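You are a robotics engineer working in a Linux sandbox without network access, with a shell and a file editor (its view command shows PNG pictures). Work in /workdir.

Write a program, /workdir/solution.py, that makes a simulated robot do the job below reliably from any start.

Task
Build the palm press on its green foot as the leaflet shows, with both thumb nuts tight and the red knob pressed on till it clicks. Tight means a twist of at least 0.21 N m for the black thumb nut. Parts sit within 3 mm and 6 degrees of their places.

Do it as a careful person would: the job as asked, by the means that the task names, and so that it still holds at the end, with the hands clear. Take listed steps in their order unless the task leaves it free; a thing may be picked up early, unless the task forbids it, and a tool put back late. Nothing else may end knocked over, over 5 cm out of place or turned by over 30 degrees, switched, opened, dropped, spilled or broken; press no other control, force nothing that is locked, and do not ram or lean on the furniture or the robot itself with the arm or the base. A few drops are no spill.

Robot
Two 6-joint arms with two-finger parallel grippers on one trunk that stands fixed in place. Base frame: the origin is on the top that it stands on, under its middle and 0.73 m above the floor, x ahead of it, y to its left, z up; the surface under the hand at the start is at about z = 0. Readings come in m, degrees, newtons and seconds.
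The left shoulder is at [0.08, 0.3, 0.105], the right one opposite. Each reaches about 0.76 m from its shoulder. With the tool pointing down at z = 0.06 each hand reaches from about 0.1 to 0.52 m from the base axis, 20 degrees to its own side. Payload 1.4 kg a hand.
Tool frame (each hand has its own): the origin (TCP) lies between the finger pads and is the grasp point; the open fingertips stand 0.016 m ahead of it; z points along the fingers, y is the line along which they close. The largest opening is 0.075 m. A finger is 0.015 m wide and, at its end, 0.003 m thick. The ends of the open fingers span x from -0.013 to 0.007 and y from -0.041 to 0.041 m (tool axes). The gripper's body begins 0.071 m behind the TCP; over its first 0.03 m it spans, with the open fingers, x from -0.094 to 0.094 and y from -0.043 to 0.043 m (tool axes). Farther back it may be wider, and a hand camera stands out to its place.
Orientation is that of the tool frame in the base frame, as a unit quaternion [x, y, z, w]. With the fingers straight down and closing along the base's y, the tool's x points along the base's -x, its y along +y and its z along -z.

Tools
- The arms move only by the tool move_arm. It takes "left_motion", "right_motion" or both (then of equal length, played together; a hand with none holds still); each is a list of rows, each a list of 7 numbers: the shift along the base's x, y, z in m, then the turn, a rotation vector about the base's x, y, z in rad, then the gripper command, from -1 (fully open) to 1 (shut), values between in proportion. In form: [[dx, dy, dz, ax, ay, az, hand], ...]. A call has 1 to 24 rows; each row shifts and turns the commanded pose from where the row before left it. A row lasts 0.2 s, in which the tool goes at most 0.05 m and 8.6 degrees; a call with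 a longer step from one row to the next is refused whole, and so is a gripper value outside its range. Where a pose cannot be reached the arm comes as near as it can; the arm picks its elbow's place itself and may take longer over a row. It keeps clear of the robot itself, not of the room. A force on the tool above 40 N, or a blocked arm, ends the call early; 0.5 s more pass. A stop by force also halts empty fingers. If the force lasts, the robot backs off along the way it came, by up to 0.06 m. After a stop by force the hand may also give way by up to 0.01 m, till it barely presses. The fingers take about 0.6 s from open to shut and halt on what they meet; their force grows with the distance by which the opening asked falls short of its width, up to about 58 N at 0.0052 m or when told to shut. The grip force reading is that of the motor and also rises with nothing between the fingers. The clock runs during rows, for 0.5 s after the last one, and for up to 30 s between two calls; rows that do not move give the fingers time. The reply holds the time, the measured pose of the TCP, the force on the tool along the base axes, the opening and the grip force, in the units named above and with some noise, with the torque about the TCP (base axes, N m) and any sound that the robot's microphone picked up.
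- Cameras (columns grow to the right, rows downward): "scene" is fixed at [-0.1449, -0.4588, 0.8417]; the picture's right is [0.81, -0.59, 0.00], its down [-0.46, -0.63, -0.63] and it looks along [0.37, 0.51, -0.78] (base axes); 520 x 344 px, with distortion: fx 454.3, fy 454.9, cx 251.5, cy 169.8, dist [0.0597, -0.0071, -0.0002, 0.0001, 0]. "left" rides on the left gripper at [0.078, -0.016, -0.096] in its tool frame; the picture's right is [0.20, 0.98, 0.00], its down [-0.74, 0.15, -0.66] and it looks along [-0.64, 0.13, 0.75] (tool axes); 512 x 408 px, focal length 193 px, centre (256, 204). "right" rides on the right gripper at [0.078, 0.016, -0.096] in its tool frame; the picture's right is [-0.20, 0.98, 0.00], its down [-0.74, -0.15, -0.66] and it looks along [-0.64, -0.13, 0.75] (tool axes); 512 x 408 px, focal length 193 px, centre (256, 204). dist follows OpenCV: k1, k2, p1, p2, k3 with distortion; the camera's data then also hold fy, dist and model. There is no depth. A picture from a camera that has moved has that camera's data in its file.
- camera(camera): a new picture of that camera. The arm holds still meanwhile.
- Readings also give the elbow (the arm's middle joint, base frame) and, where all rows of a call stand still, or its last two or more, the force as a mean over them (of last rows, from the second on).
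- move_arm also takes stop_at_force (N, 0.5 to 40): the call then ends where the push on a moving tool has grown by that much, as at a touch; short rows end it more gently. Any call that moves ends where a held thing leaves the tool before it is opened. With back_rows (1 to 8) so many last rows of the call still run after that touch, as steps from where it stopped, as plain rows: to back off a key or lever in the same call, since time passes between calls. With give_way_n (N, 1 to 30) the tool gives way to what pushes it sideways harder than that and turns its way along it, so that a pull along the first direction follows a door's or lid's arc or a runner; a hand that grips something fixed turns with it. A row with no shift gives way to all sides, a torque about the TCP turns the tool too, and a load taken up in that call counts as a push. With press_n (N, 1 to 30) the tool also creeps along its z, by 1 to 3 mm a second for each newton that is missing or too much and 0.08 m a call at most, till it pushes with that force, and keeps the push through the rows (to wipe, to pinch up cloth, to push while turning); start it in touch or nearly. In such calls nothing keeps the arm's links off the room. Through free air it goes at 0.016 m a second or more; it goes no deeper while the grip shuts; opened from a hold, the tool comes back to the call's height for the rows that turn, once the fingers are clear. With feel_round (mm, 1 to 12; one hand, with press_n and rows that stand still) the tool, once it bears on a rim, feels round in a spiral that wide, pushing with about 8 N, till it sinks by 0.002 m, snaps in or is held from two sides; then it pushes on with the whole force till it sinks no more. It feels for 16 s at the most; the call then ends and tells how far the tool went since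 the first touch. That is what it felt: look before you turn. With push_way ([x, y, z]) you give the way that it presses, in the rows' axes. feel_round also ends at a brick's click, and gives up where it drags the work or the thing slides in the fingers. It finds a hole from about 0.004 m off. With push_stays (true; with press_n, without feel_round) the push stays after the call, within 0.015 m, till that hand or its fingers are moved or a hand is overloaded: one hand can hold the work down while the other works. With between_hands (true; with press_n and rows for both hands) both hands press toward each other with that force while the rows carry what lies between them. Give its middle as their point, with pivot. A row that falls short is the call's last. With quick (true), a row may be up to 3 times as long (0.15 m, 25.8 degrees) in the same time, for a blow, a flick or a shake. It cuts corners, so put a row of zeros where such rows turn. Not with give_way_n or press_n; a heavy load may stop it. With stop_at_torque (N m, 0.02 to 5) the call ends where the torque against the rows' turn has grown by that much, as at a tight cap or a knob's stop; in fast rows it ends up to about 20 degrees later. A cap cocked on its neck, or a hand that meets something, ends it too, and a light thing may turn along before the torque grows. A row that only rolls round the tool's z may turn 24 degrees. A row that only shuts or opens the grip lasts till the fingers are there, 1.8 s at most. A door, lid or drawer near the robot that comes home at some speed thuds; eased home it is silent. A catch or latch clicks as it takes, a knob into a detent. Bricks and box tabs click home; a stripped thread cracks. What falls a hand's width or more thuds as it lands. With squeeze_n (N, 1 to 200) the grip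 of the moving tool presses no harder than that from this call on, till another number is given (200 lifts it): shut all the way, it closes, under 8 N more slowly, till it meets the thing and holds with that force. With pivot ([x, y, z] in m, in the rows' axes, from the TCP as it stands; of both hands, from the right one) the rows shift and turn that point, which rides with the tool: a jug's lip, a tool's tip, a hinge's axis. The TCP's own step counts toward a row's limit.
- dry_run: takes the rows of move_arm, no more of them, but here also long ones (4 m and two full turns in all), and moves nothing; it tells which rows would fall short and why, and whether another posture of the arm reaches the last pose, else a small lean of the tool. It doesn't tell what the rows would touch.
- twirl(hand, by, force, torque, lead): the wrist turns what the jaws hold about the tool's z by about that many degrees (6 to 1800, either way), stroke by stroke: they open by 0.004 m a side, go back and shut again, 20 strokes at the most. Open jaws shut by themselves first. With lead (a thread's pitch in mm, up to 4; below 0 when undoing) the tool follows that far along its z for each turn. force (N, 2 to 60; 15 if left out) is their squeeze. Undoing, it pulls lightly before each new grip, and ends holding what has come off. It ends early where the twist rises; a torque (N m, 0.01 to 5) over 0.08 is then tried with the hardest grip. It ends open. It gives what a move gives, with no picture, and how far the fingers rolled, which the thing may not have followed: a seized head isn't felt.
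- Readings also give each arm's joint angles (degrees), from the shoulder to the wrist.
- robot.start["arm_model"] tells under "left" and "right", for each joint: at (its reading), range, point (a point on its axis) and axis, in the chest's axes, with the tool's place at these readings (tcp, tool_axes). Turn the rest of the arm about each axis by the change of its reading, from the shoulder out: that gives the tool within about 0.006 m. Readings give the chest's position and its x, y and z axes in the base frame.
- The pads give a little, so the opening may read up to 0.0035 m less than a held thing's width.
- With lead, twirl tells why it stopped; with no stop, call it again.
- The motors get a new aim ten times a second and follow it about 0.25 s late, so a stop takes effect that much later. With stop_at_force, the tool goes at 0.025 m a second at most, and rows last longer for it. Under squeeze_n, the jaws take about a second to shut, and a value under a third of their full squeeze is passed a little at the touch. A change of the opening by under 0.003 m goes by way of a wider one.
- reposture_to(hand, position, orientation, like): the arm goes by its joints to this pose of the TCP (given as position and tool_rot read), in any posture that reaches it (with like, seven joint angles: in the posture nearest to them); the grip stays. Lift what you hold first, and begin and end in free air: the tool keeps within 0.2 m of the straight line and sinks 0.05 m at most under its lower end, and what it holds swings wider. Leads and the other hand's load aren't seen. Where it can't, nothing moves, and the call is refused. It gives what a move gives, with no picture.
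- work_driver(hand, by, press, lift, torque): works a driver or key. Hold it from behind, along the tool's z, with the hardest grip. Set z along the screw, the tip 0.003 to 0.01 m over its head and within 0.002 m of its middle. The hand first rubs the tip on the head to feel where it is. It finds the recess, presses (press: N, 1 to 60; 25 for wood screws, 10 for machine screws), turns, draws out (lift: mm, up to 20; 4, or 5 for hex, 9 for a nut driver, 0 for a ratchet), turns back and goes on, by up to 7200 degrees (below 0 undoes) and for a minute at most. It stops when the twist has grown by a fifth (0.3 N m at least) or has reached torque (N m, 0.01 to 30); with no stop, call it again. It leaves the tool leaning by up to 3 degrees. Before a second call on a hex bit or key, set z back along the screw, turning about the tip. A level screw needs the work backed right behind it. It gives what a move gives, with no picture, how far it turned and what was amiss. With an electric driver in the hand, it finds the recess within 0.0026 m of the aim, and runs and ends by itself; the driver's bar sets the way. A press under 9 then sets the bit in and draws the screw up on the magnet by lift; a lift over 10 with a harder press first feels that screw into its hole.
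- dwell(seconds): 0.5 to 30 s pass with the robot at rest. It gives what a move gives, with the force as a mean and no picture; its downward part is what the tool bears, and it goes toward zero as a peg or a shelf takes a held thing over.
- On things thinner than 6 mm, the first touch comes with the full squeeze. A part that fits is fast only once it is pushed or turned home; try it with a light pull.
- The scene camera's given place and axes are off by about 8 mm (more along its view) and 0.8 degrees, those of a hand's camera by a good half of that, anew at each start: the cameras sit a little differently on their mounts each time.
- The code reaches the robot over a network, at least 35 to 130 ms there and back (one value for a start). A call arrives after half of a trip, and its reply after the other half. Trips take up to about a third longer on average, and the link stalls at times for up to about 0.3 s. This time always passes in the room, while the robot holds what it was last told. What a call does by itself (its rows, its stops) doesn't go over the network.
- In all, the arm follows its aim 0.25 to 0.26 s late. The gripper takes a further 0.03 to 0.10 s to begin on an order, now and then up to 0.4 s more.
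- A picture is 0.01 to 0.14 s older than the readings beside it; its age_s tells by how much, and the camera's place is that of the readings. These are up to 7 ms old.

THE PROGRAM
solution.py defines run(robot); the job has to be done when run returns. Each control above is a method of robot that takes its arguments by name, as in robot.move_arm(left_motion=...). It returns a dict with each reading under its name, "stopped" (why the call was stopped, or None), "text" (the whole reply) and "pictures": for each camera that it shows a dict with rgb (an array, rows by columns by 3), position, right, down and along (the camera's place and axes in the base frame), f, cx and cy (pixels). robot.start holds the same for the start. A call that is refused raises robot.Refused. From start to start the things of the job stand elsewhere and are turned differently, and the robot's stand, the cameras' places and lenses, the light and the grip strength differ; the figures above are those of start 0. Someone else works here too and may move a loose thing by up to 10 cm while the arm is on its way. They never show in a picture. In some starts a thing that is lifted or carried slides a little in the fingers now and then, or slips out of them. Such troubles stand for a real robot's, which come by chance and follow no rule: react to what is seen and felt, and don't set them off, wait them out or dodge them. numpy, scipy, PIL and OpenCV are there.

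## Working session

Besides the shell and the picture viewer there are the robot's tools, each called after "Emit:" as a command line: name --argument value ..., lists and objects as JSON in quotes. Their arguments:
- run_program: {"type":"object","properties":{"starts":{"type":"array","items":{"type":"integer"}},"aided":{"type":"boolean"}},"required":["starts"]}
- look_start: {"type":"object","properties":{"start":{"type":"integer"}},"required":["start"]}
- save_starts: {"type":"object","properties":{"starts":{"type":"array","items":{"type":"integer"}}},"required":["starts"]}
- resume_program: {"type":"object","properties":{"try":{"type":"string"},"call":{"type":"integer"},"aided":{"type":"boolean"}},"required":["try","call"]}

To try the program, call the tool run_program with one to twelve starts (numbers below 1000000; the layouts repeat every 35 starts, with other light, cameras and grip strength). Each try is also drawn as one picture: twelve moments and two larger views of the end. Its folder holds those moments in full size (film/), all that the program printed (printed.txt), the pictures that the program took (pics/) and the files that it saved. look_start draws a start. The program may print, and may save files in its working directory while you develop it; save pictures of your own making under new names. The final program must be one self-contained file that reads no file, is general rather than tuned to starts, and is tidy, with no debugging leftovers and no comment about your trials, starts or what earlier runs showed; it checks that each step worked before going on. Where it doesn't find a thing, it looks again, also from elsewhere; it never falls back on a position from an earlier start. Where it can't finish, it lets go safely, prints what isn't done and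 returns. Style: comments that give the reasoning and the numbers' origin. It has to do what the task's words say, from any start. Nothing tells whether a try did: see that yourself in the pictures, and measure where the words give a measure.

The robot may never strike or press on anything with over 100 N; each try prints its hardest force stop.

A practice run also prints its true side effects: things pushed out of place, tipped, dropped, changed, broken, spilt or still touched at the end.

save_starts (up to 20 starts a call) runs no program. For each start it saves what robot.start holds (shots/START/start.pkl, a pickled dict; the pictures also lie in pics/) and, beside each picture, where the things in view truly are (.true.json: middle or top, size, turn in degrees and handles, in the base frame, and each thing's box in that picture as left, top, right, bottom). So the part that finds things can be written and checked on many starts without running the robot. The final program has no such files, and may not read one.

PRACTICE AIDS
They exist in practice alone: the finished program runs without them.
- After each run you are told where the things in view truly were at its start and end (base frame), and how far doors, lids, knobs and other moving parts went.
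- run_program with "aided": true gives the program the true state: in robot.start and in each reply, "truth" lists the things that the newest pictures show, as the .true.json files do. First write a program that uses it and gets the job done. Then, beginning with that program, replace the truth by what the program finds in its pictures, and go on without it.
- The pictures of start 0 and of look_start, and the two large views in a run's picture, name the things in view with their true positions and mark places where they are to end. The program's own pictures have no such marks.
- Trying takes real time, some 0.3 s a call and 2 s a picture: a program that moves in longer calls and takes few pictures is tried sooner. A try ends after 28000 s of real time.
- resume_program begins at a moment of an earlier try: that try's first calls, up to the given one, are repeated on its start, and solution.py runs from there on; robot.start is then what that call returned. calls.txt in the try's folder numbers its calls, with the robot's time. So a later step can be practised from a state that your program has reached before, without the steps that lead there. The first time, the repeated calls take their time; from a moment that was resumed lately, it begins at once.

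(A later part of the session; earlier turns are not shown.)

View /workdir/tmp/check040.png

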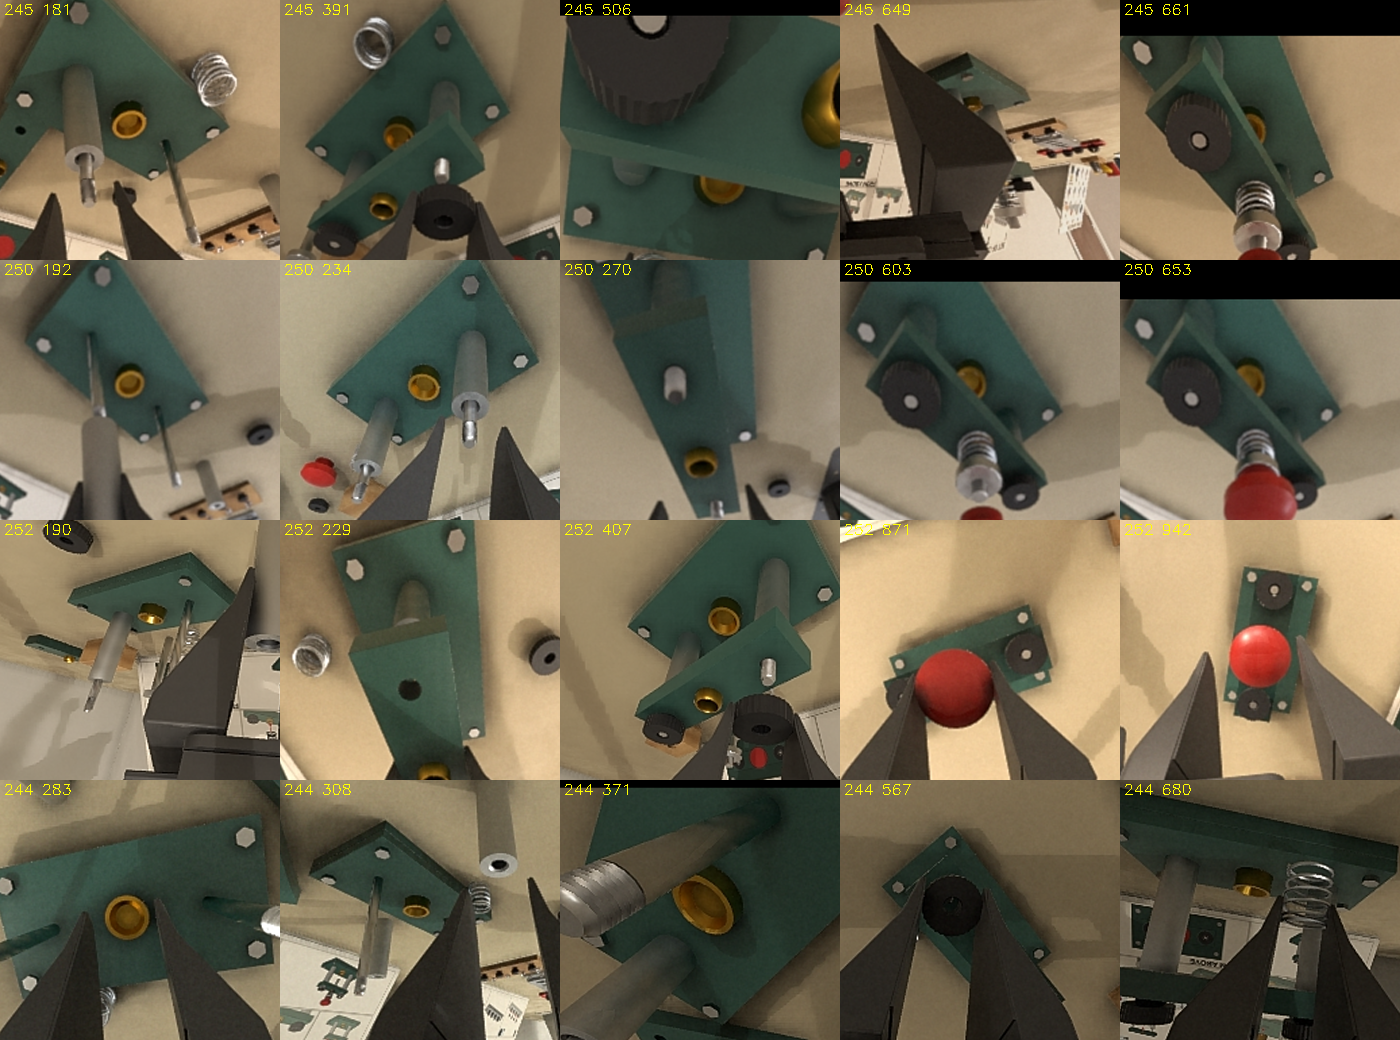

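View /workdir/runs/040_start250/film.png

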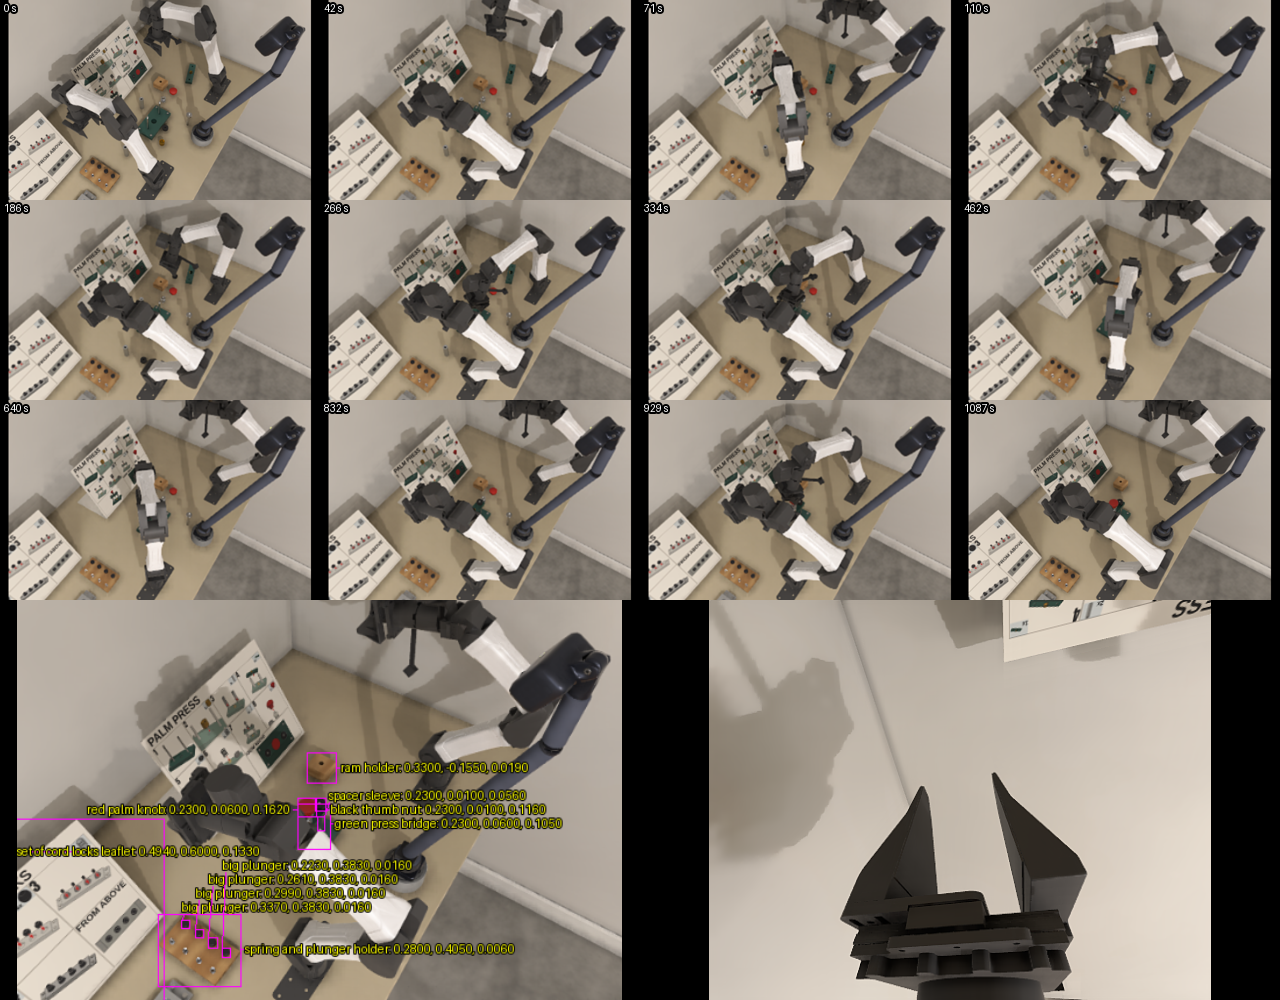

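Emit:
run_program --starts '[257,258,259,260,261,262,263,264,265,266,267,268]'

```text
start 257: the program ran to its end; ended at 1161 s after 672 calls; force stops 0; side effects: none; picture: runs/041_start257/film.png
truly, at the start (base frame, m): brass nest die middle [0.403, 0.065, 0.01], turned 72.0 degrees; spacer sleeve middle [0.363, -0.129, 0.038], turned 124.0 degrees; spacer sleeve middle [0.279, 0.18, 0.038], turned 45.0 degrees; green press bridge middle [0.174, -0.31, 0.012], turned 118.0 degrees; return spring middle [0.425, -0.313, 0.008], turned 178.0 degrees; steel ram middle [0.162, -0.064, 0.051], turned -140.0 degrees; black thumb nut middle [0.257, 0.111, 0.008], turned -167.0 degrees; black thumb nut middle [0.331, -0.176, 0.008], turned -89.0 degrees; red palm knob middle [0.363, -0.033, 0.016], turned 36.0 degrees; big plunger middle [0.387, 0.283, 0.016], turned -60.0 degrees; short steel spring coils middle [0.387, 0.327, 0.016], slid to 0.0 (shut 0.0, open 0.007); return spring coils middle [0.425, -0.313, 0.023], slid to 0.0 (shut 0.0, open 0.014); big plunger middle [0.349, 0.283, 0.016], turned -130.0 degrees; short steel spring middle [0.387, 0.327, 0.009], turned 90.0 degrees; ram holder middle [0.38, -0.255, 0.019], turned -90.0 degrees; short steel spring coils middle [0.349, 0.327, 0.016], slid to 0.0 (shut 0.0, open 0.007)
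truly, at the end (base frame, m): brass nest die middle [0.28, -0.041, 0.02], turned 73.0 degrees; spacer sleeve middle [0.28, -0.09, 0.056], turned 144.0 degrees; spacer sleeve middle [0.28, 0.011, 0.056], turned 20.0 degrees; green press bridge middle [0.28, -0.04, 0.105], turned -90.0 degrees; return spring middle [0.28, -0.039, 0.116], turned -93.0 degrees; steel ram middle [0.279, -0.04, 0.106], turned -159.0 degrees; black thumb nut middle [0.28, 0.01, 0.116], turned 170.0 degrees; black thumb nut middle [0.28, -0.09, 0.116], turned -96.0 degrees; red palm knob middle [0.279, -0.04, 0.162], turned -4.0 degrees; ram holder middle [0.38, -0.255, 0.019], turned -90.0 degrees; return spring coils middle [0.28, -0.039, 0.13], slid to 0.0012 (shut 0.0, open 0.014); spring and plunger holder middle [0.33, 0.305, 0.006], turned -90.0 degrees; set of cord locks leaflet middle [0.544, 0.5, 0.133], turned -90.0 degrees
truly, parts that move: short steel spring coils slides from 0 (shut) to 7 (open) mm: 0 at the start, 0 to 0 on the way, 0 at the end; return spring coils slides from 0 (shut) to 14 (open) mm: 0 at the start, 0 to 3.8 on the way, 1.2 at the end
the die does not go in
The press is built, both nuts are tight and the knob has clicked.

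start 258: the program ran to its end; ended at 1409 s after 808 calls; force stops 0; side effects: none; picture: runs/041_start258/film.png
truly, at the start (base frame, m): brass nest die middle [0.239, 0.297, 0.01], turned 8.0 degrees; spacer sleeve middle [0.236, 0.23, 0.038], turned -8.0 degrees; spacer sleeve middle [0.205, 0.169, 0.038], turned 176.0 degrees; green press bridge middle [0.195, -0.077, 0.012], turned 39.0 degrees; return spring middle [0.34, 0.128, 0.008], turned -171.0 degrees; steel ram middle [0.338, 0.074, 0.051], turned -53.0 degrees; black thumb nut middle [0.112, 0.187, 0.008], turned 70.0 degrees; black thumb nut middle [0.137, 0.117, 0.008], turned -16.0 degrees; red palm knob middle [0.386, -0.228, 0.016], turned -65.0 degrees; big plunger middle [0.387, 0.433, 0.016], turned -60.0 degrees; big plunger middle [0.349, 0.433, 0.016], turned -130.0 degrees; big plunger middle [0.311, 0.433, 0.016], turned 160.0 degrees; return spring coils middle [0.34, 0.128, 0.023], slid to 0.0 (shut 0.0, open 0.014); spring and plunger holder middle [0.33, 0.455, 0.006], turned -90.0 degrees; short steel spring coils middle [0.387, 0.477, 0.016], slid to 0.0 (shut 0.0, open 0.007); big plunger middle [0.273, 0.433, 0.016], turned 90.0 degrees
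truly, at the end (base frame, m): brass nest die middle [0.28, 0.11, 0.02], turned -158.0 degrees; spacer sleeve middle [0.281, 0.16, 0.056], turned -53.0 degrees; spacer sleeve middle [0.28, 0.06, 0.055], turned 173.0 degrees; green press bridge middle [0.28, 0.109, 0.105], turned 90.0 degrees; return spring middle [0.28, 0.111, 0.116], turned -158.0 degrees; steel ram middle [0.28, 0.109, 0.106], turned -68.0 degrees; black thumb nut middle [0.28, 0.16, 0.116], turned -34.0 degrees; black thumb nut middle [0.28, 0.06, 0.116], turned -76.0 degrees; red palm knob middle [0.28, 0.109, 0.162], turned -14.0 degrees; return spring coils middle [0.28, 0.111, 0.13], slid to 0.0012 (shut 0.0, open 0.014); big plunger middle [0.349, 0.433, 0.016], turned -130.0 degrees; big plunger middle [0.273, 0.433, 0.016], turned 90.0 degrees; spring and plunger holder middle [0.33, 0.455, 0.006], turned -90.0 degrees; ram holder middle [0.38, -0.105, 0.019], turned -90.0 degrees; palm press leaflet middle [0.571, 0.068, 0.133], turned -89.0 degrees
truly, parts that move: return spring coils slides from 0 (shut) to 14 (open) mm: 0 at the start, 0 to 8.7 on the way, 1.2 at the end; short steel spring coils slides from 0 (shut) to 7 (open) mm: 0 at the start, 0 to 0 on the way, 0 at the end
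the spring sticks above its seat
the spring is not where it was expected
the spring sticks above its seat
the spring sticks above its seat
the spring has moved
The press is built, both nuts are tight and the knob has clicked.

start 259: the program ran to its end; ended at 1123 s after 624 calls; force stops 0; side effects: none; picture: runs/041_start259/film.png
truly, at the start (base frame, m): brass nest die middle [0.373, 0.295, 0.01], turned 101.0 degrees; spacer sleeve middle [0.265, -0.143, 0.038], turned -67.0 degrees; spacer sleeve middle [0.14, 0.165, 0.038], turned 82.0 degrees; green press bridge middle [0.143, -0.1, 0.012], turned -14.0 degrees; return spring middle [0.401, -0.09, 0.008], turned 105.0 degrees; steel ram middle [0.321, 0.197, 0.051], turned -96.0 degrees; black thumb nut middle [0.4, 0.11, 0.008], turned 168.0 degrees; black thumb nut middle [0.29, -0.065, 0.008], turned -14.0 degrees; red palm knob middle [0.203, 0.016, 0.016], turned 150.0 degrees; big plunger middle [0.387, 0.383, 0.016], turned -60.0 degrees; big plunger middle [0.349, 0.383, 0.016], turned -130.0 degrees; big plunger middle [0.311, 0.383, 0.016], turned 160.0 degrees; short steel spring coils middle [0.387, 0.427, 0.016], slid to 0.0 (shut 0.0, open 0.007); spring and plunger holder middle [0.33, 0.405, 0.006], turned -90.0 degrees; short steel spring middle [0.387, 0.427, 0.009], turned 90.0 degrees; short steel spring coils middle [0.349, 0.427, 0.016], slid to 0.0 (shut 0.0, open 0.007)
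truly, at the end (base frame, m): brass nest die middle [0.28, 0.061, 0.02], turned 9.0 degrees; spacer sleeve middle [0.28, 0.01, 0.056], turned -49.0 degrees; spacer sleeve middle [0.28, 0.11, 0.055], turned 61.0 degrees; green press bridge middle [0.279, 0.06, 0.105], turned -90.0 degrees; return spring middle [0.279, 0.061, 0.116], turned 142.0 degrees; steel ram middle [0.279, 0.061, 0.106], turned -117.0 degrees; black thumb nut middle [0.28, 0.01, 0.116], turned -178.0 degrees; black thumb nut middle [0.28, 0.11, 0.116], turned -85.0 degrees; red palm knob middle [0.279, 0.061, 0.162], turned 139.0 degrees; return spring coils middle [0.279, 0.061, 0.13], slid to 0.0012 (shut 0.0, open 0.014); big plunger middle [0.311, 0.383, 0.016], turned 160.0 degrees; big plunger middle [0.273, 0.383, 0.016], turned 90.0 degrees; big plunger middle [0.349, 0.383, 0.016], turned -130.0 degrees; big plunger middle [0.387, 0.383, 0.016], turned -60.0 degrees; ram holder middle [0.38, -0.155, 0.019], turned -90.0 degrees; spring and plunger holder middle [0.33, 0.405, 0.006], turned -90.0 degrees
truly, parts that move: short steel spring coils slides from 0 (shut) to 7 (open) mm: 0 at the start, 0 to 0 on the way, 0 at the end; return spring coils slides from 0 (shut) to 14 (open) mm: 0 at the start, 0 to 4.6 on the way, 1.2 at the end
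The press is built, both nuts are tight and the knob has clicked.

start 260: the program ran to its end; ended at 1092 s after 620 calls; force stops 0; side effects: none; picture: runs/041_start260/film.png
truly, at the start (base frame, m): brass nest die middle [0.349, 0.226, 0.01], turned -63.0 degrees; spacer sleeve middle [0.396, -0.006, 0.038], turned 71.0 degrees; spacer sleeve middle [0.264, -0.036, 0.038], turned -176.0 degrees; green press bridge middle [0.156, -0.031, 0.012], turned -50.0 degrees; steel ram middle [0.225, -0.168, 0.051], turned 38.0 degrees; black thumb nut middle [0.27, 0.179, 0.008], turned 132.0 degrees; black thumb nut middle [0.223, 0.283, 0.008], turned -122.0 degrees; red palm knob middle [0.332, -0.065, 0.016], turned -135.0 degrees; big plunger middle [0.387, 0.383, 0.016], turned -60.0 degrees; big plunger middle [0.349, 0.383, 0.016], turned -130.0 degrees; big plunger middle [0.311, 0.383, 0.016], turned 160.0 degrees; short steel spring coils middle [0.387, 0.427, 0.016], slid to 0.0 (shut 0.0, open 0.007); spring and plunger holder middle [0.33, 0.405, 0.006], turned -90.0 degrees; short steel spring coils middle [0.349, 0.427, 0.016], slid to 0.0 (shut 0.0, open 0.007); ram holder middle [0.38, -0.155, 0.019], turned -90.0 degrees; short steel spring middle [0.349, 0.427, 0.009], turned 90.0 degrees
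truly, at the end (base frame, m): brass nest die middle [0.28, 0.06, 0.02], turned 76.0 degrees; spacer sleeve middle [0.281, 0.01, 0.056], turned 61.0 degrees; spacer sleeve middle [0.28, 0.109, 0.056], turned -159.0 degrees; green press bridge middle [0.279, 0.06, 0.105], turned -90.0 degrees; return spring middle [0.28, 0.061, 0.116], turned -104.0 degrees; steel ram middle [0.28, 0.06, 0.106], turned 54.0 degrees; black thumb nut middle [0.28, 0.11, 0.116], turned -74.0 degrees; black thumb nut middle [0.28, 0.01, 0.116], turned -141.0 degrees; red palm knob middle [0.28, 0.06, 0.162], turned -107.0 degrees; return spring coils middle [0.28, 0.061, 0.13], slid to 0.0012 (shut 0.0, open 0.014); big plunger middle [0.311, 0.383, 0.016], turned 160.0 degrees; big plunger middle [0.349, 0.383, 0.016], turned -130.0 degrees; big plunger middle [0.273, 0.383, 0.016], turned 90.0 degrees; big plunger middle [0.387, 0.383, 0.016], turned -60.0 degrees; spring and plunger holder middle [0.33, 0.405, 0.006], turned -90.0 degrees; ram holder middle [0.38, -0.155, 0.019], turned -90.0 degrees
truly, parts that move: short steel spring coils slides from 0 (shut) to 7 (open) mm: 0 at the start, 0 to 0 on the way, 0 at the end; return spring coils slides from 0 (shut) to 14 (open) mm: 0 at the start, 0 to 3 on the way, 1.2 at the end
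The press is built, both nuts are tight and the knob has clicked.

start 261: the program ran to its end; ended at 1208 s after 662 calls; force stops 0; side effects: none; picture: runs/041_start261/film.png
truly, at the start (base frame, m): brass nest die middle [0.32, 0.162, 0.01], turned -15.0 degrees; spacer sleeve middle [0.327, 0.268, 0.038], turned -55.0 degrees; spacer sleeve middle [0.17, -0.056, 0.038], turned 78.0 degrees; green press bridge middle [0.295, -0.294, 0.012], turned 26.0 degrees; steel ram middle [0.204, -0.142, 0.051], turned 67.0 degrees; black thumb nut middle [0.084, 0.005, 0.008], turned -113.0 degrees; red palm knob middle [0.024, -0.103, 0.016], turned -77.0 degrees; big plunger middle [0.337, 0.333, 0.016], turned -60.0 degrees; ram holder middle [0.33, -0.205, 0.019], turned -90.0 degrees; short steel spring coils middle [0.337, 0.377, 0.016], slid to 0.0 (shut 0.0, open 0.007); big plunger middle [0.299, 0.333, 0.016], turned -130.0 degrees; short steel spring middle [0.337, 0.377, 0.009], turned 90.0 degrees; short steel spring coils middle [0.299, 0.377, 0.016], slid to 0.0 (shut 0.0, open 0.007); short steel spring middle [0.299, 0.377, 0.009], turned 90.0 degrees; big plunger middle [0.261, 0.333, 0.016], turned 160.0 degrees; spring and plunger holder middle [0.28, 0.355, 0.006], turned -90.0 degrees
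truly, at the end (base frame, m): brass nest die middle [0.23, 0.01, 0.02], turned 64.0 degrees; spacer sleeve middle [0.23, 0.059, 0.055], turned -96.0 degrees; spacer sleeve middle [0.23, -0.04, 0.056], turned 88.0 degrees; green press bridge middle [0.23, 0.01, 0.105], turned 90.0 degrees; return spring middle [0.23, 0.009, 0.116], turned 149.0 degrees; steel ram middle [0.23, 0.009, 0.106], turned 77.0 degrees; black thumb nut middle [0.23, 0.06, 0.116], turned 108.0 degrees; black thumb nut middle [0.23, -0.04, 0.116], turned -137.0 degrees; big plunger middle [0.299, 0.333, 0.016], turned -130.0 degrees; big plunger middle [0.337, 0.333, 0.016], turned -60.0 degrees; big plunger middle [0.261, 0.333, 0.016], turned 160.0 degrees; big plunger middle [0.223, 0.333, 0.016], turned 90.0 degrees; spring and plunger holder middle [0.28, 0.355, 0.006], turned -90.0 degrees; ram holder middle [0.33, -0.205, 0.019], turned -90.0 degrees; return spring coils middle [0.23, 0.009, 0.13], slid to 0.0012 (shut 0.0, open 0.014); set of cord locks leaflet middle [0.494, 0.55, 0.133], turned -90.0 degrees
truly, parts that move: short steel spring coils slides from 0 (shut) to 7 (open) mm: 0 at the start, 0 to 0 on the way, 0 at the end; return spring coils slides from 0 (shut) to 14 (open) mm: 0 at the start, 0 to 2.1 on the way, 1.2 at the end
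the knob does not go in
The press is built, both nuts are tight and the knob has clicked.

start 262: the program ran to its end; ended at 992 s after 543 calls; force stops 0; side effects: none; picture: runs/041_start262/film.png
truly, at the start (base frame, m): brass nest die middle [0.151, 0.11, 0.01], turned 92.0 degrees; spacer sleeve middle [0.104, -0.021, 0.038], turned 67.0 degrees; spacer sleeve middle [0.434, 0.037, 0.038], turned 175.0 degrees; green press bridge middle [0.4, -0.461, 0.012], turned 21.0 degrees; return spring middle [0.151, -0.196, 0.008], turned 62.0 degrees; steel ram middle [0.366, -0.266, 0.051], turned 77.0 degrees; black thumb nut middle [0.363, 0.018, 0.008], turned -157.0 degrees; black thumb nut middle [0.172, -0.266, 0.008], turned -106.0 degrees; red palm knob middle [0.41, -0.124, 0.016], turned 138.0 degrees; short steel spring coils middle [0.387, 0.227, 0.016], slid to 0.0 (shut 0.0, open 0.007); ram holder middle [0.38, -0.355, 0.019], turned -90.0 degrees; short steel spring middle [0.387, 0.227, 0.009], turned 90.0 degrees; short steel spring coils middle [0.349, 0.227, 0.016], slid to 0.0 (shut 0.0, open 0.007); short steel spring middle [0.349, 0.227, 0.009], turned 90.0 degrees; short steel spring coils middle [0.311, 0.227, 0.016], slid to 0.0 (shut 0.0, open 0.007); big plunger middle [0.387, 0.183, 0.016], turned -60.0 degrees
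truly, at the end (base frame, m): brass nest die middle [0.279, -0.14, 0.02], turned 102.0 degrees; spacer sleeve middle [0.28, -0.091, 0.056], turned 28.0 degrees; spacer sleeve middle [0.28, -0.19, 0.056], turned 165.0 degrees; green press bridge middle [0.28, -0.14, 0.105], turned 90.0 degrees; return spring middle [0.28, -0.14, 0.116], turned 121.0 degrees; steel ram middle [0.28, -0.141, 0.106], turned 108.0 degrees; black thumb nut middle [0.28, -0.19, 0.116], turned -164.0 degrees; red palm knob middle [0.28, -0.141, 0.162], turned 109.0 degrees; return spring coils middle [0.28, -0.14, 0.13], slid to 0.0012 (shut 0.0, open 0.014); short steel spring coils middle [0.311, 0.227, 0.016], slid to 0.0 (shut 0.0, open 0.007); ram holder middle [0.38, -0.355, 0.019], turned -90.0 degrees; set of cord locks leaflet middle [0.544, 0.4, 0.133], turned -90.0 degrees; big plunger middle [0.311, 0.183, 0.016], turned 160.0 degrees; big plunger middle [0.349, 0.183, 0.016], turned -130.0 degrees; big plunger middle [0.273, 0.183, 0.016], turned 90.0 degrees; spring and plunger holder middle [0.33, 0.205, 0.006], turned -90.0 degrees
truly, parts that move: short steel spring coils slides from 0 (shut) to 7 (open) mm: 0 at the start, 0 to 0 on the way, 0 at the end; return spring coils slides from 0 (shut) to 14 (open) mm: 0 at the start, 0 to 4.2 on the way, 1.2 at the end
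The press is built, both nuts are tight and the knob has clicked.

start 263: the program ran to its end; ended at 1123 s after 632 calls; force stops 0; side effects: none; picture: runs/041_start263/film.png
truly, at the start (base frame, m): brass nest die middle [0.352, 0.113, 0.01], turned -50.0 degrees; spacer sleeve middle [0.221, 0.095, 0.038], turned 164.0 degrees; green press bridge middle [0.132, -0.045, 0.012], turned 61.0 degrees; return spring middle [0.261, -0.251, 0.008], turned -99.0 degrees; steel ram middle [0.213, 0.174, 0.051], turned -177.0 degrees; black thumb nut middle [0.116, 0.189, 0.008], turned -18.0 degrees; black thumb nut middle [0.352, -0.061, 0.008], turned 53.0 degrees; red palm knob middle [0.286, -0.054, 0.016], turned 96.0 degrees; big plunger middle [0.387, 0.383, 0.016], turned -60.0 degrees; big plunger middle [0.349, 0.383, 0.016], turned -130.0 degrees; big plunger middle [0.311, 0.383, 0.016], turned 160.0 degrees; short steel spring coils middle [0.387, 0.427, 0.016], slid to 0.0 (shut 0.0, open 0.007); spring and plunger holder middle [0.33, 0.405, 0.006], turned -90.0 degrees; short steel spring coils middle [0.349, 0.427, 0.016], slid to 0.0 (shut 0.0, open 0.007); ram holder middle [0.38, -0.155, 0.019], turned -90.0 degrees; return spring coils middle [0.261, -0.251, 0.023], slid to 0.0 (shut 0.0, open 0.014)
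truly, at the end (base frame, m): brass nest die middle [0.279, 0.06, 0.02], turned -99.0 degrees; spacer sleeve middle [0.28, 0.11, 0.056], turned -179.0 degrees; spacer sleeve middle [0.28, 0.01, 0.056], turned 175.0 degrees; green press bridge middle [0.28, 0.06, 0.105], turned 90.0 degrees; return spring middle [0.28, 0.061, 0.116], turned -22.0 degrees; steel ram middle [0.279, 0.06, 0.106], turned 162.0 degrees; black thumb nut middle [0.28, 0.11, 0.116], turned -121.0 degrees; black thumb nut middle [0.28, 0.01, 0.116], turned 40.0 degrees; red palm knob middle [0.279, 0.06, 0.162], turned 77.0 degrees; return spring coils middle [0.28, 0.061, 0.13], slid to 0.0012 (shut 0.0, open 0.014); big plunger middle [0.311, 0.383, 0.016], turned 160.0 degrees; big plunger middle [0.349, 0.383, 0.016], turned -130.0 degrees; big plunger middle [0.273, 0.383, 0.016], turned 90.0 degrees; big plunger middle [0.387, 0.383, 0.016], turned -60.0 degrees; spring and plunger holder middle [0.33, 0.405, 0.006], turned -90.0 degrees; ram holder middle [0.38, -0.155, 0.019], turned -90.0 degrees
truly, parts that move: short steel spring coils slides from 0 (shut) to 7 (open) mm: 0 at the start, 0 to 0 on the way, 0 at the end; return spring coils slides from 0 (shut) to 14 (open) mm: 0 at the start, 0 to 1.4 on the way, 1.2 at the end
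the sleeve has slid in the fingers
The press is built, both nuts are tight and the knob has clicked.

start 264: the program ran to its end; ended at 1175 s after 614 calls; force stops 0; side effects: none; picture: runs/041_start264/film.png
truly, at the start (base frame, m): brass nest die middle [0.303, 0.176, 0.01], turned -73.0 degrees; spacer sleeve middle [0.227, 0.229, 0.038], turned -160.0 degrees; spacer sleeve middle [0.287, 0.243, 0.038], turned 53.0 degrees; green press bridge middle [0.212, -0.155, 0.012], turned 84.0 degrees; return spring middle [0.24, -0.02, 0.008], turned 116.0 degrees; steel ram middle [0.304, -0.043, 0.051], turned -44.0 degrees; black thumb nut middle [0.136, 0.103, 0.008], turned 153.0 degrees; black thumb nut middle [0.116, 0.18, 0.008], turned -168.0 degrees; red palm knob middle [0.107, -0.041, 0.016], turned -13.0 degrees; big plunger middle [0.337, 0.433, 0.016], turned -60.0 degrees; big plunger middle [0.299, 0.433, 0.016], turned -130.0 degrees; short steel spring coils middle [0.337, 0.477, 0.016], slid to 0.0 (shut 0.0, open 0.007); short steel spring middle [0.337, 0.477, 0.009], turned 90.0 degrees; ram holder middle [0.33, -0.105, 0.019], turned -90.0 degrees; spring and plunger holder middle [0.28, 0.455, 0.006], turned -90.0 degrees; short steel spring coils middle [0.299, 0.477, 0.016], slid to 0.0 (shut 0.0, open 0.007)
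truly, at the end (base frame, m): brass nest die middle [0.229, 0.11, 0.02], turned 30.0 degrees; spacer sleeve middle [0.23, 0.16, 0.055], turned 140.0 degrees; spacer sleeve middle [0.23, 0.061, 0.056], turned 15.0 degrees; green press bridge middle [0.23, 0.11, 0.105], turned 90.0 degrees; return spring middle [0.23, 0.109, 0.116], turned 125.0 degrees; steel ram middle [0.23, 0.11, 0.106], turned -25.0 degrees; black thumb nut middle [0.23, 0.06, 0.116], turned 115.0 degrees; black thumb nut middle [0.23, 0.16, 0.116], turned 128.0 degrees; red palm knob middle [0.23, 0.11, 0.162], turned 56.0 degrees; return spring coils middle [0.23, 0.109, 0.13], slid to 0.0012 (shut 0.0, open 0.014); big plunger middle [0.299, 0.433, 0.016], turned -130.0 degrees; big plunger middle [0.337, 0.433, 0.016], turned -60.0 degrees; big plunger middle [0.223, 0.433, 0.016], turned 90.0 degrees; spring and plunger holder middle [0.28, 0.455, 0.006], turned -90.0 degrees; ram holder middle [0.33, -0.105, 0.019], turned -90.0 degrees; palm press leaflet middle [0.533, 0.09, 0.133], turned -84.0 degrees
truly, parts that move: short steel spring coils slides from 0 (shut) to 7 (open) mm: 0 at the start, 0 to 0 on the way, 0 at the end; return spring coils slides from 0 (shut) to 14 (open) mm: 0 at the start, 0 to 4.1 on the way, 1.2 at the end
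the die is not seen in the fingers
left arm: stopped in row 1 (left hand): the held thing left the tool; the commanded pose is now the measured one
the die has slipped out of the fingers
the die is not where it was expected
The press is built, both nuts are tight and the knob has clicked.

start 265: the program ran to its end; ended at 1144 s after 645 calls; force stops 0; side effects: none; picture: runs/041_start265/film.png
truly, at the start (base frame, m): brass nest die middle [0.411, 0.13, 0.01], turned 86.0 degrees; spacer sleeve middle [0.365, 0.023, 0.038], turned -138.0 degrees; spacer sleeve middle [0.143, 0.034, 0.038], turned 154.0 degrees; green press bridge middle [0.166, -0.107, 0.012], turned -150.0 degrees; return spring middle [0.192, 0.202, 0.008], turned 156.0 degrees; steel ram middle [0.424, -0.043, 0.051], turned -113.0 degrees; black thumb nut middle [0.213, 0.002, 0.008], turned 95.0 degrees; black thumb nut middle [0.364, 0.222, 0.008], turned -18.0 degrees; red palm knob middle [0.244, -0.276, 0.016], turned 89.0 degrees; big plunger middle [0.387, 0.383, 0.016], turned -60.0 degrees; big plunger middle [0.349, 0.383, 0.016], turned -130.0 degrees; big plunger middle [0.311, 0.383, 0.016], turned 160.0 degrees; short steel spring coils middle [0.387, 0.427, 0.016], slid to 0.0 (shut 0.0, open 0.007); spring and plunger holder middle [0.33, 0.405, 0.006], turned -90.0 degrees; short steel spring coils middle [0.349, 0.427, 0.016], slid to 0.0 (shut 0.0, open 0.007); ram holder middle [0.38, -0.155, 0.019], turned -90.0 degrees
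truly, at the end (base frame, m): brass nest die middle [0.28, 0.061, 0.02], turned 28.0 degrees; spacer sleeve middle [0.28, 0.11, 0.055], turned -129.0 degrees; spacer sleeve middle [0.28, 0.01, 0.056], turned 173.0 degrees; green press bridge middle [0.28, 0.06, 0.105], turned -90.0 degrees; return spring middle [0.281, 0.06, 0.116], turned 145.0 degrees; steel ram middle [0.281, 0.06, 0.106], turned -95.0 degrees; black thumb nut middle [0.28, 0.11, 0.116], turned 13.0 degrees; black thumb nut middle [0.28, 0.01, 0.116], turned -85.0 degrees; red palm knob middle [0.281, 0.06, 0.162], turned 109.0 degrees; return spring coils middle [0.281, 0.06, 0.13], slid to 0.0013 (shut 0.0, open 0.014); big plunger middle [0.311, 0.383, 0.016], turned 160.0 degrees; big plunger middle [0.349, 0.383, 0.016], turned -130.0 degrees; big plunger middle [0.273, 0.383, 0.016], turned 90.0 degrees; big plunger middle [0.387, 0.383, 0.016], turned -60.0 degrees; spring and plunger holder middle [0.33, 0.405, 0.006], turned -90.0 degrees; ram holder middle [0.38, -0.155, 0.019], turned -90.0 degrees
truly, parts that move: short steel spring coils slides from 0 (shut) to 7 (open) mm: 0 at the start, 0 to 0 on the way, 0 at the end; return spring coils slides from 0 (shut) to 14 (open) mm: 0 at the start, 0 to 2.6 on the way, 1.3 at the end
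the bridge is not where it was expected
The press is built, both nuts are tight and the knob has clicked.

start 266: the program ran to its end; ended at 2750 s after 1009 calls; force stops 0; side effects: pp bridge is still touched; picture: runs/041_start266/film.png
truly, at the start (base frame, m): brass nest die middle [0.25, 0.134, 0.01], turned 88.0 degrees; spacer sleeve middle [0.339, 0.097, 0.038], turned -29.0 degrees; spacer sleeve middle [0.41, 0.093, 0.038], turned -169.0 degrees; green press bridge middle [0.11, -0.131, 0.012], turned 139.0 degrees; return spring middle [0.337, -0.07, 0.008], turned 18.0 degrees; steel ram middle [0.417, -0.319, 0.051], turned -165.0 degrees; black thumb nut middle [0.34, -0.02, 0.008], turned 176.0 degrees; black thumb nut middle [0.367, -0.168, 0.008], turned -116.0 degrees; red palm knob middle [0.292, -0.223, 0.016], turned -43.0 degrees; big plunger middle [0.387, 0.283, 0.016], turned -60.0 degrees; short steel spring coils middle [0.387, 0.327, 0.016], slid to 0.0 (shut 0.0, open 0.007); big plunger middle [0.349, 0.283, 0.016], turned -130.0 degrees; short steel spring middle [0.387, 0.327, 0.009], turned 90.0 degrees; ram holder middle [0.38, -0.255, 0.019], turned -90.0 degrees; short steel spring coils middle [0.349, 0.327, 0.016], slid to 0.0 (shut 0.0, open 0.007); short steel spring middle [0.349, 0.327, 0.009], turned 90.0 degrees
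truly, at the end (base frame, m): brass nest die middle [0.28, -0.04, 0.02], turned -73.0 degrees; spacer sleeve middle [0.28, 0.01, 0.056], turned 152.0 degrees; spacer sleeve middle [0.281, -0.09, 0.056], turned 150.0 degrees; green press bridge middle [0.101, 0.04, 0.036], turned -158.0 degrees; return spring middle [0.337, -0.07, 0.008], turned 18.0 degrees; steel ram middle [0.417, -0.319, 0.051], turned -165.0 degrees; black thumb nut middle [0.139, -0.043, 0.008], turned -119.0 degrees; black thumb nut middle [0.367, -0.168, 0.008], turned -116.0 degrees; red palm knob middle [0.292, -0.223, 0.016], turned -43.0 degrees; ram holder middle [0.38, -0.255, 0.019], turned -90.0 degrees; short steel spring coils middle [0.311, 0.327, 0.016], slid to 0.0 (shut 0.0, open 0.007); big plunger middle [0.311, 0.283, 0.016], turned 160.0 degrees; short steel spring coils middle [0.349, 0.327, 0.016], slid to 0.0 (shut 0.0, open 0.007); big plunger middle [0.349, 0.283, 0.016], turned -130.0 degrees; short steel spring coils middle [0.273, 0.327, 0.016], slid to 0.0 (shut 0.0, open 0.007); big plunger middle [0.273, 0.283, 0.016], turned 90.0 degrees
truly, parts that move: short steel spring coils slides from 0 (shut) to 7 (open) mm: 0 at the start, 0 to 0 on the way, 0 at the end; return spring coils slides from 0 (shut) to 14 (open) mm: 0 at the start, 0 to 0 on the way, 0 at the end
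the sleeve has slid in the fingers
the sleeve has slid in the fingers
the sleeve has moved
the sleeve has moved
the sleeve is not where it was expected
the sleeve is not where it was expected
the sleeve seems to be where no hand can get at it
the sleeve seems to be where no hand can get at it
the bridge does not seem to sit right
the bridge lies the other way up
left arm: stopped in row 13 (left hand): the held thing left the tool; the commanded pose is now the measured one
the bridge has slipped out of the fingers
the bridge seems to be where no hand can get at it
the bridge seems to be where no hand can get at it
the bridge seems to be where no hand can get at it
the bridge seems to be where no hand can get at it
the bridge seems to be where no hand can get at it
the bridge seems to be where no hand can get at it
Stopped, as the bridge is nowhere to be seen within reach. Not fitted: bridge, nut, nut, spring, ram, knob.

start 267: the program ran to its end; ended at 1605 s after 920 calls; force stops 0; side effects: none; picture: runs/041_start267/film.png
truly, at the start (base frame, m): brass nest die middle [0.276, 0.213, 0.01], turned -162.0 degrees; spacer sleeve middle [0.203, 0.021, 0.038], turned 53.0 degrees; spacer sleeve middle [0.441, 0.198, 0.038], turned -45.0 degrees; green press bridge middle [0.338, 0.251, 0.012], turned -84.0 degrees; return spring middle [0.198, 0.067, 0.008], turned 94.0 degrees; steel ram middle [0.332, 0.14, 0.051], turned 93.0 degrees; black thumb nut middle [0.444, 0.33, 0.008], turned -141.0 degrees; black thumb nut middle [0.317, 0.01, 0.008], turned 77.0 degrees; red palm knob middle [0.268, -0.106, 0.016], turned -41.0 degrees; big plunger middle [0.387, 0.433, 0.016], turned -60.0 degrees; big plunger middle [0.349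, 0.433, 0.016], turned -130.0 degrees; big plunger middle [0.311, 0.433, 0.016], turned 160.0 degrees; spring and plunger holder middle [0.33, 0.455, 0.006], turned -90.0 degrees; short steel spring coils middle [0.387, 0.477, 0.016], slid to 0.0 (shut 0.0, open 0.007); big plunger middle [0.273, 0.433, 0.016], turned 90.0 degrees; short steel spring middle [0.387, 0.477, 0.009], turned 90.0 degrees
truly, at the end (base frame, m): brass nest die middle [0.28, 0.109, 0.02], turned -134.0 degrees; spacer sleeve middle [0.28, 0.06, 0.056], turned 62.0 degrees; spacer sleeve middle [0.28, 0.16, 0.055], turned -53.0 degrees; green press bridge middle [0.28, 0.11, 0.105], turned -90.0 degrees; return spring middle [0.28, 0.11, 0.116], turned 134.0 degrees; steel ram middle [0.28, 0.11, 0.106], turned 42.0 degrees; black thumb nut middle [0.28, 0.16, 0.116], turned 168.0 degrees; black thumb nut middle [0.28, 0.06, 0.116], turned 21.0 degrees; red palm knob middle [0.28, 0.11, 0.162], turned -2.0 degrees; return spring coils middle [0.28, 0.11, 0.13], slid to 0.0012 (shut 0.0, open 0.014); big plunger middle [0.311, 0.433, 0.016], turned 160.0 degrees; big plunger middle [0.273, 0.433, 0.016], turned 90.0 degrees; big plunger middle [0.349, 0.433, 0.016], turned -130.0 degrees; big plunger middle [0.387, 0.433, 0.016], turned -60.0 degrees; spring and plunger holder middle [0.33, 0.455, 0.006], turned -90.0 degrees; ram holder middle [0.38, -0.105, 0.019], turned -90.0 degrees
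truly, parts that move: short steel spring coils slides from 0 (shut) to 7 (open) mm: 0 at the start, 0 to 0 on the way, 0 at the end; return spring coils slides from 0 (shut) to 14 (open) mm: 0 at the start, 0 to 2.7 on the way, 1.2 at the end
left arm: stopped in row 18 (left hand): the held thing left the tool; the commanded pose is now the measured one
the die has slipped out of the fingers
left arm: stopped in row 9 (left hand): the held thing left the tool; the commanded pose is now the measured one
the nut has slipped out of the fingers
the right hand does not get where it is sent
right arm: stopped in row 4 (right hand): the held thing left the tool; the commanded pose is now the measured one
the ram has slipped out of the fingers
the spring stands loose and may have been knocked
the knob does not go in
the knob does not go in
The press is built, both nuts are tight and the knob has clicked.

start 268: the program ran to its end; ended at 3054 s after 1631 calls; force stops 0; side effects: none; picture: runs/041_start268/film.png
truly, at the start (base frame, m): brass nest die middle [0.358, -0.358, 0.01], turned -64.0 degrees; spacer sleeve middle [0.308, -0.308, 0.038], turned 27.0 degrees; spacer sleeve middle [0.203, -0.162, 0.038], turned -106.0 degrees; steel ram middle [0.292, -0.447, 0.051], turned -153.0 degrees; black thumb nut middle [0.363, -0.177, 0.008], turned 33.0 degrees; red palm knob middle [0.262, -0.634, 0.016], turned -5.0 degrees; set of cord locks leaflet middle [0.497, 0.251, 0.133], turned -91.0 degrees; palm press leaflet middle [0.528, -0.236, 0.133], turned -81.0 degrees; red barrel tray middle [0.265, 0.445, 0.006], turned -90.0 degrees; ram holder middle [0.33, -0.505, 0.019], turned -90.0 degrees; short steel spring coils middle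 [0.337, 0.077, 0.016], slid to 0.0 (shut 0.0, open 0.007); short steel spring middle [0.337, 0.077, 0.009], turned 90.0 degrees; big plunger middle [0.337, 0.033, 0.016], turned -60.0 degrees; spring and plunger holder middle [0.28, 0.055, 0.006], turned -90.0 degrees; big plunger middle [0.299, 0.033, 0.016], turned -130.0 degrees; big plunger middle [0.261, 0.033, 0.016], turned 160.0 degrees
truly, at the end (base frame, m): brass nest die middle [0.229, -0.29, 0.02], turned -16.0 degrees; spacer sleeve middle [0.23, -0.339, 0.056], turned 61.0 degrees; spacer sleeve middle [0.23, -0.24, 0.056], turned -131.0 degrees; green press bridge middle [0.23, -0.29, 0.105], turned -90.0 degrees; steel ram middle [0.292, -0.447, 0.051], turned -153.0 degrees; black thumb nut middle [0.23, -0.34, 0.116], turned -75.0 degrees; black thumb nut middle [0.019, -0.204, 0.008], turned 57.0 degrees; red palm knob middle [0.262, -0.634, 0.016], turned -5.0 degrees; set of cord locks leaflet middle [0.497, 0.251, 0.133], turned -91.0 degrees; palm press leaflet middle [0.528, -0.236, 0.133], turned -81.0 degrees; ram holder middle [0.33, -0.505, 0.019], turned -90.0 degrees; red barrel tray middle [0.265, 0.445, 0.006], turned -90.0 degrees; short steel spring coils middle [0.299, 0.077, 0.016], slid to 0.0 (shut 0.0, open 0.007); short steel spring coils middle [0.337, 0.077, 0.016], slid to 0.0 (shut 0.0, open 0.007); short steel spring coils middle [0.261, 0.077, 0.016], slid to 0.0 (shut 0.0, open 0.007); short steel spring middle [0.299, 0.077, 0.009], turned 90.0 degrees
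truly, parts that move: short steel spring coils slides from 0 (shut) to 7 (open) mm: 0 at the start, 0 to 0 on the way, 0 at the end; return spring coils slides from 0 (shut) to 14 (open) mm: 0 at the start, 0 to 0 on the way, 0 at the end
the nut is not where it was expected
right arm: out of reach
right arm: out of reach
right arm: out of reach
right arm: out of reach
the right hand does not get where it is sent
right arm: out of reach
right arm: out of reach
the nut seems to be where no hand can get at it
the nut seems to be where no hand can get at it
the nut seems to be where no hand can get at it
the nut seems to be where no hand can get at it
the nut seems to be where no hand can get at it
the right arm has no clear way
the nut seems to be where no hand can get at it
the nut seems to be where no hand can get at it
the nut is not where it was expected
the nut is not where it was expected
Stopped, as the nut is nowhere to be seen within reach. Not fitted: nut, spring, ram, knob.
```

```bash
cd /workdir; md5sum solution.py final_b.py; ls runs | tail -30
```

```text
a02ff9db8af9d2749e7fc3c8f7b72234  solution.py
a02ff9db8af9d2749e7fc3c8f7b72234  final_b.py
039_start239
039_start240
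039_start241
039_start242
039_start243
039_start244
040_start245
040_start246
040_start247
040_start248
040_start249
040_start250
040_start251
040_start252
040_start253
040_start254
040_start255
040_start256
041_start257
041_start258
041_start259
041_start260
041_start261
041_start262
041_start263
041_start264
041_start265
041_start266
041_start267
041_start268
```

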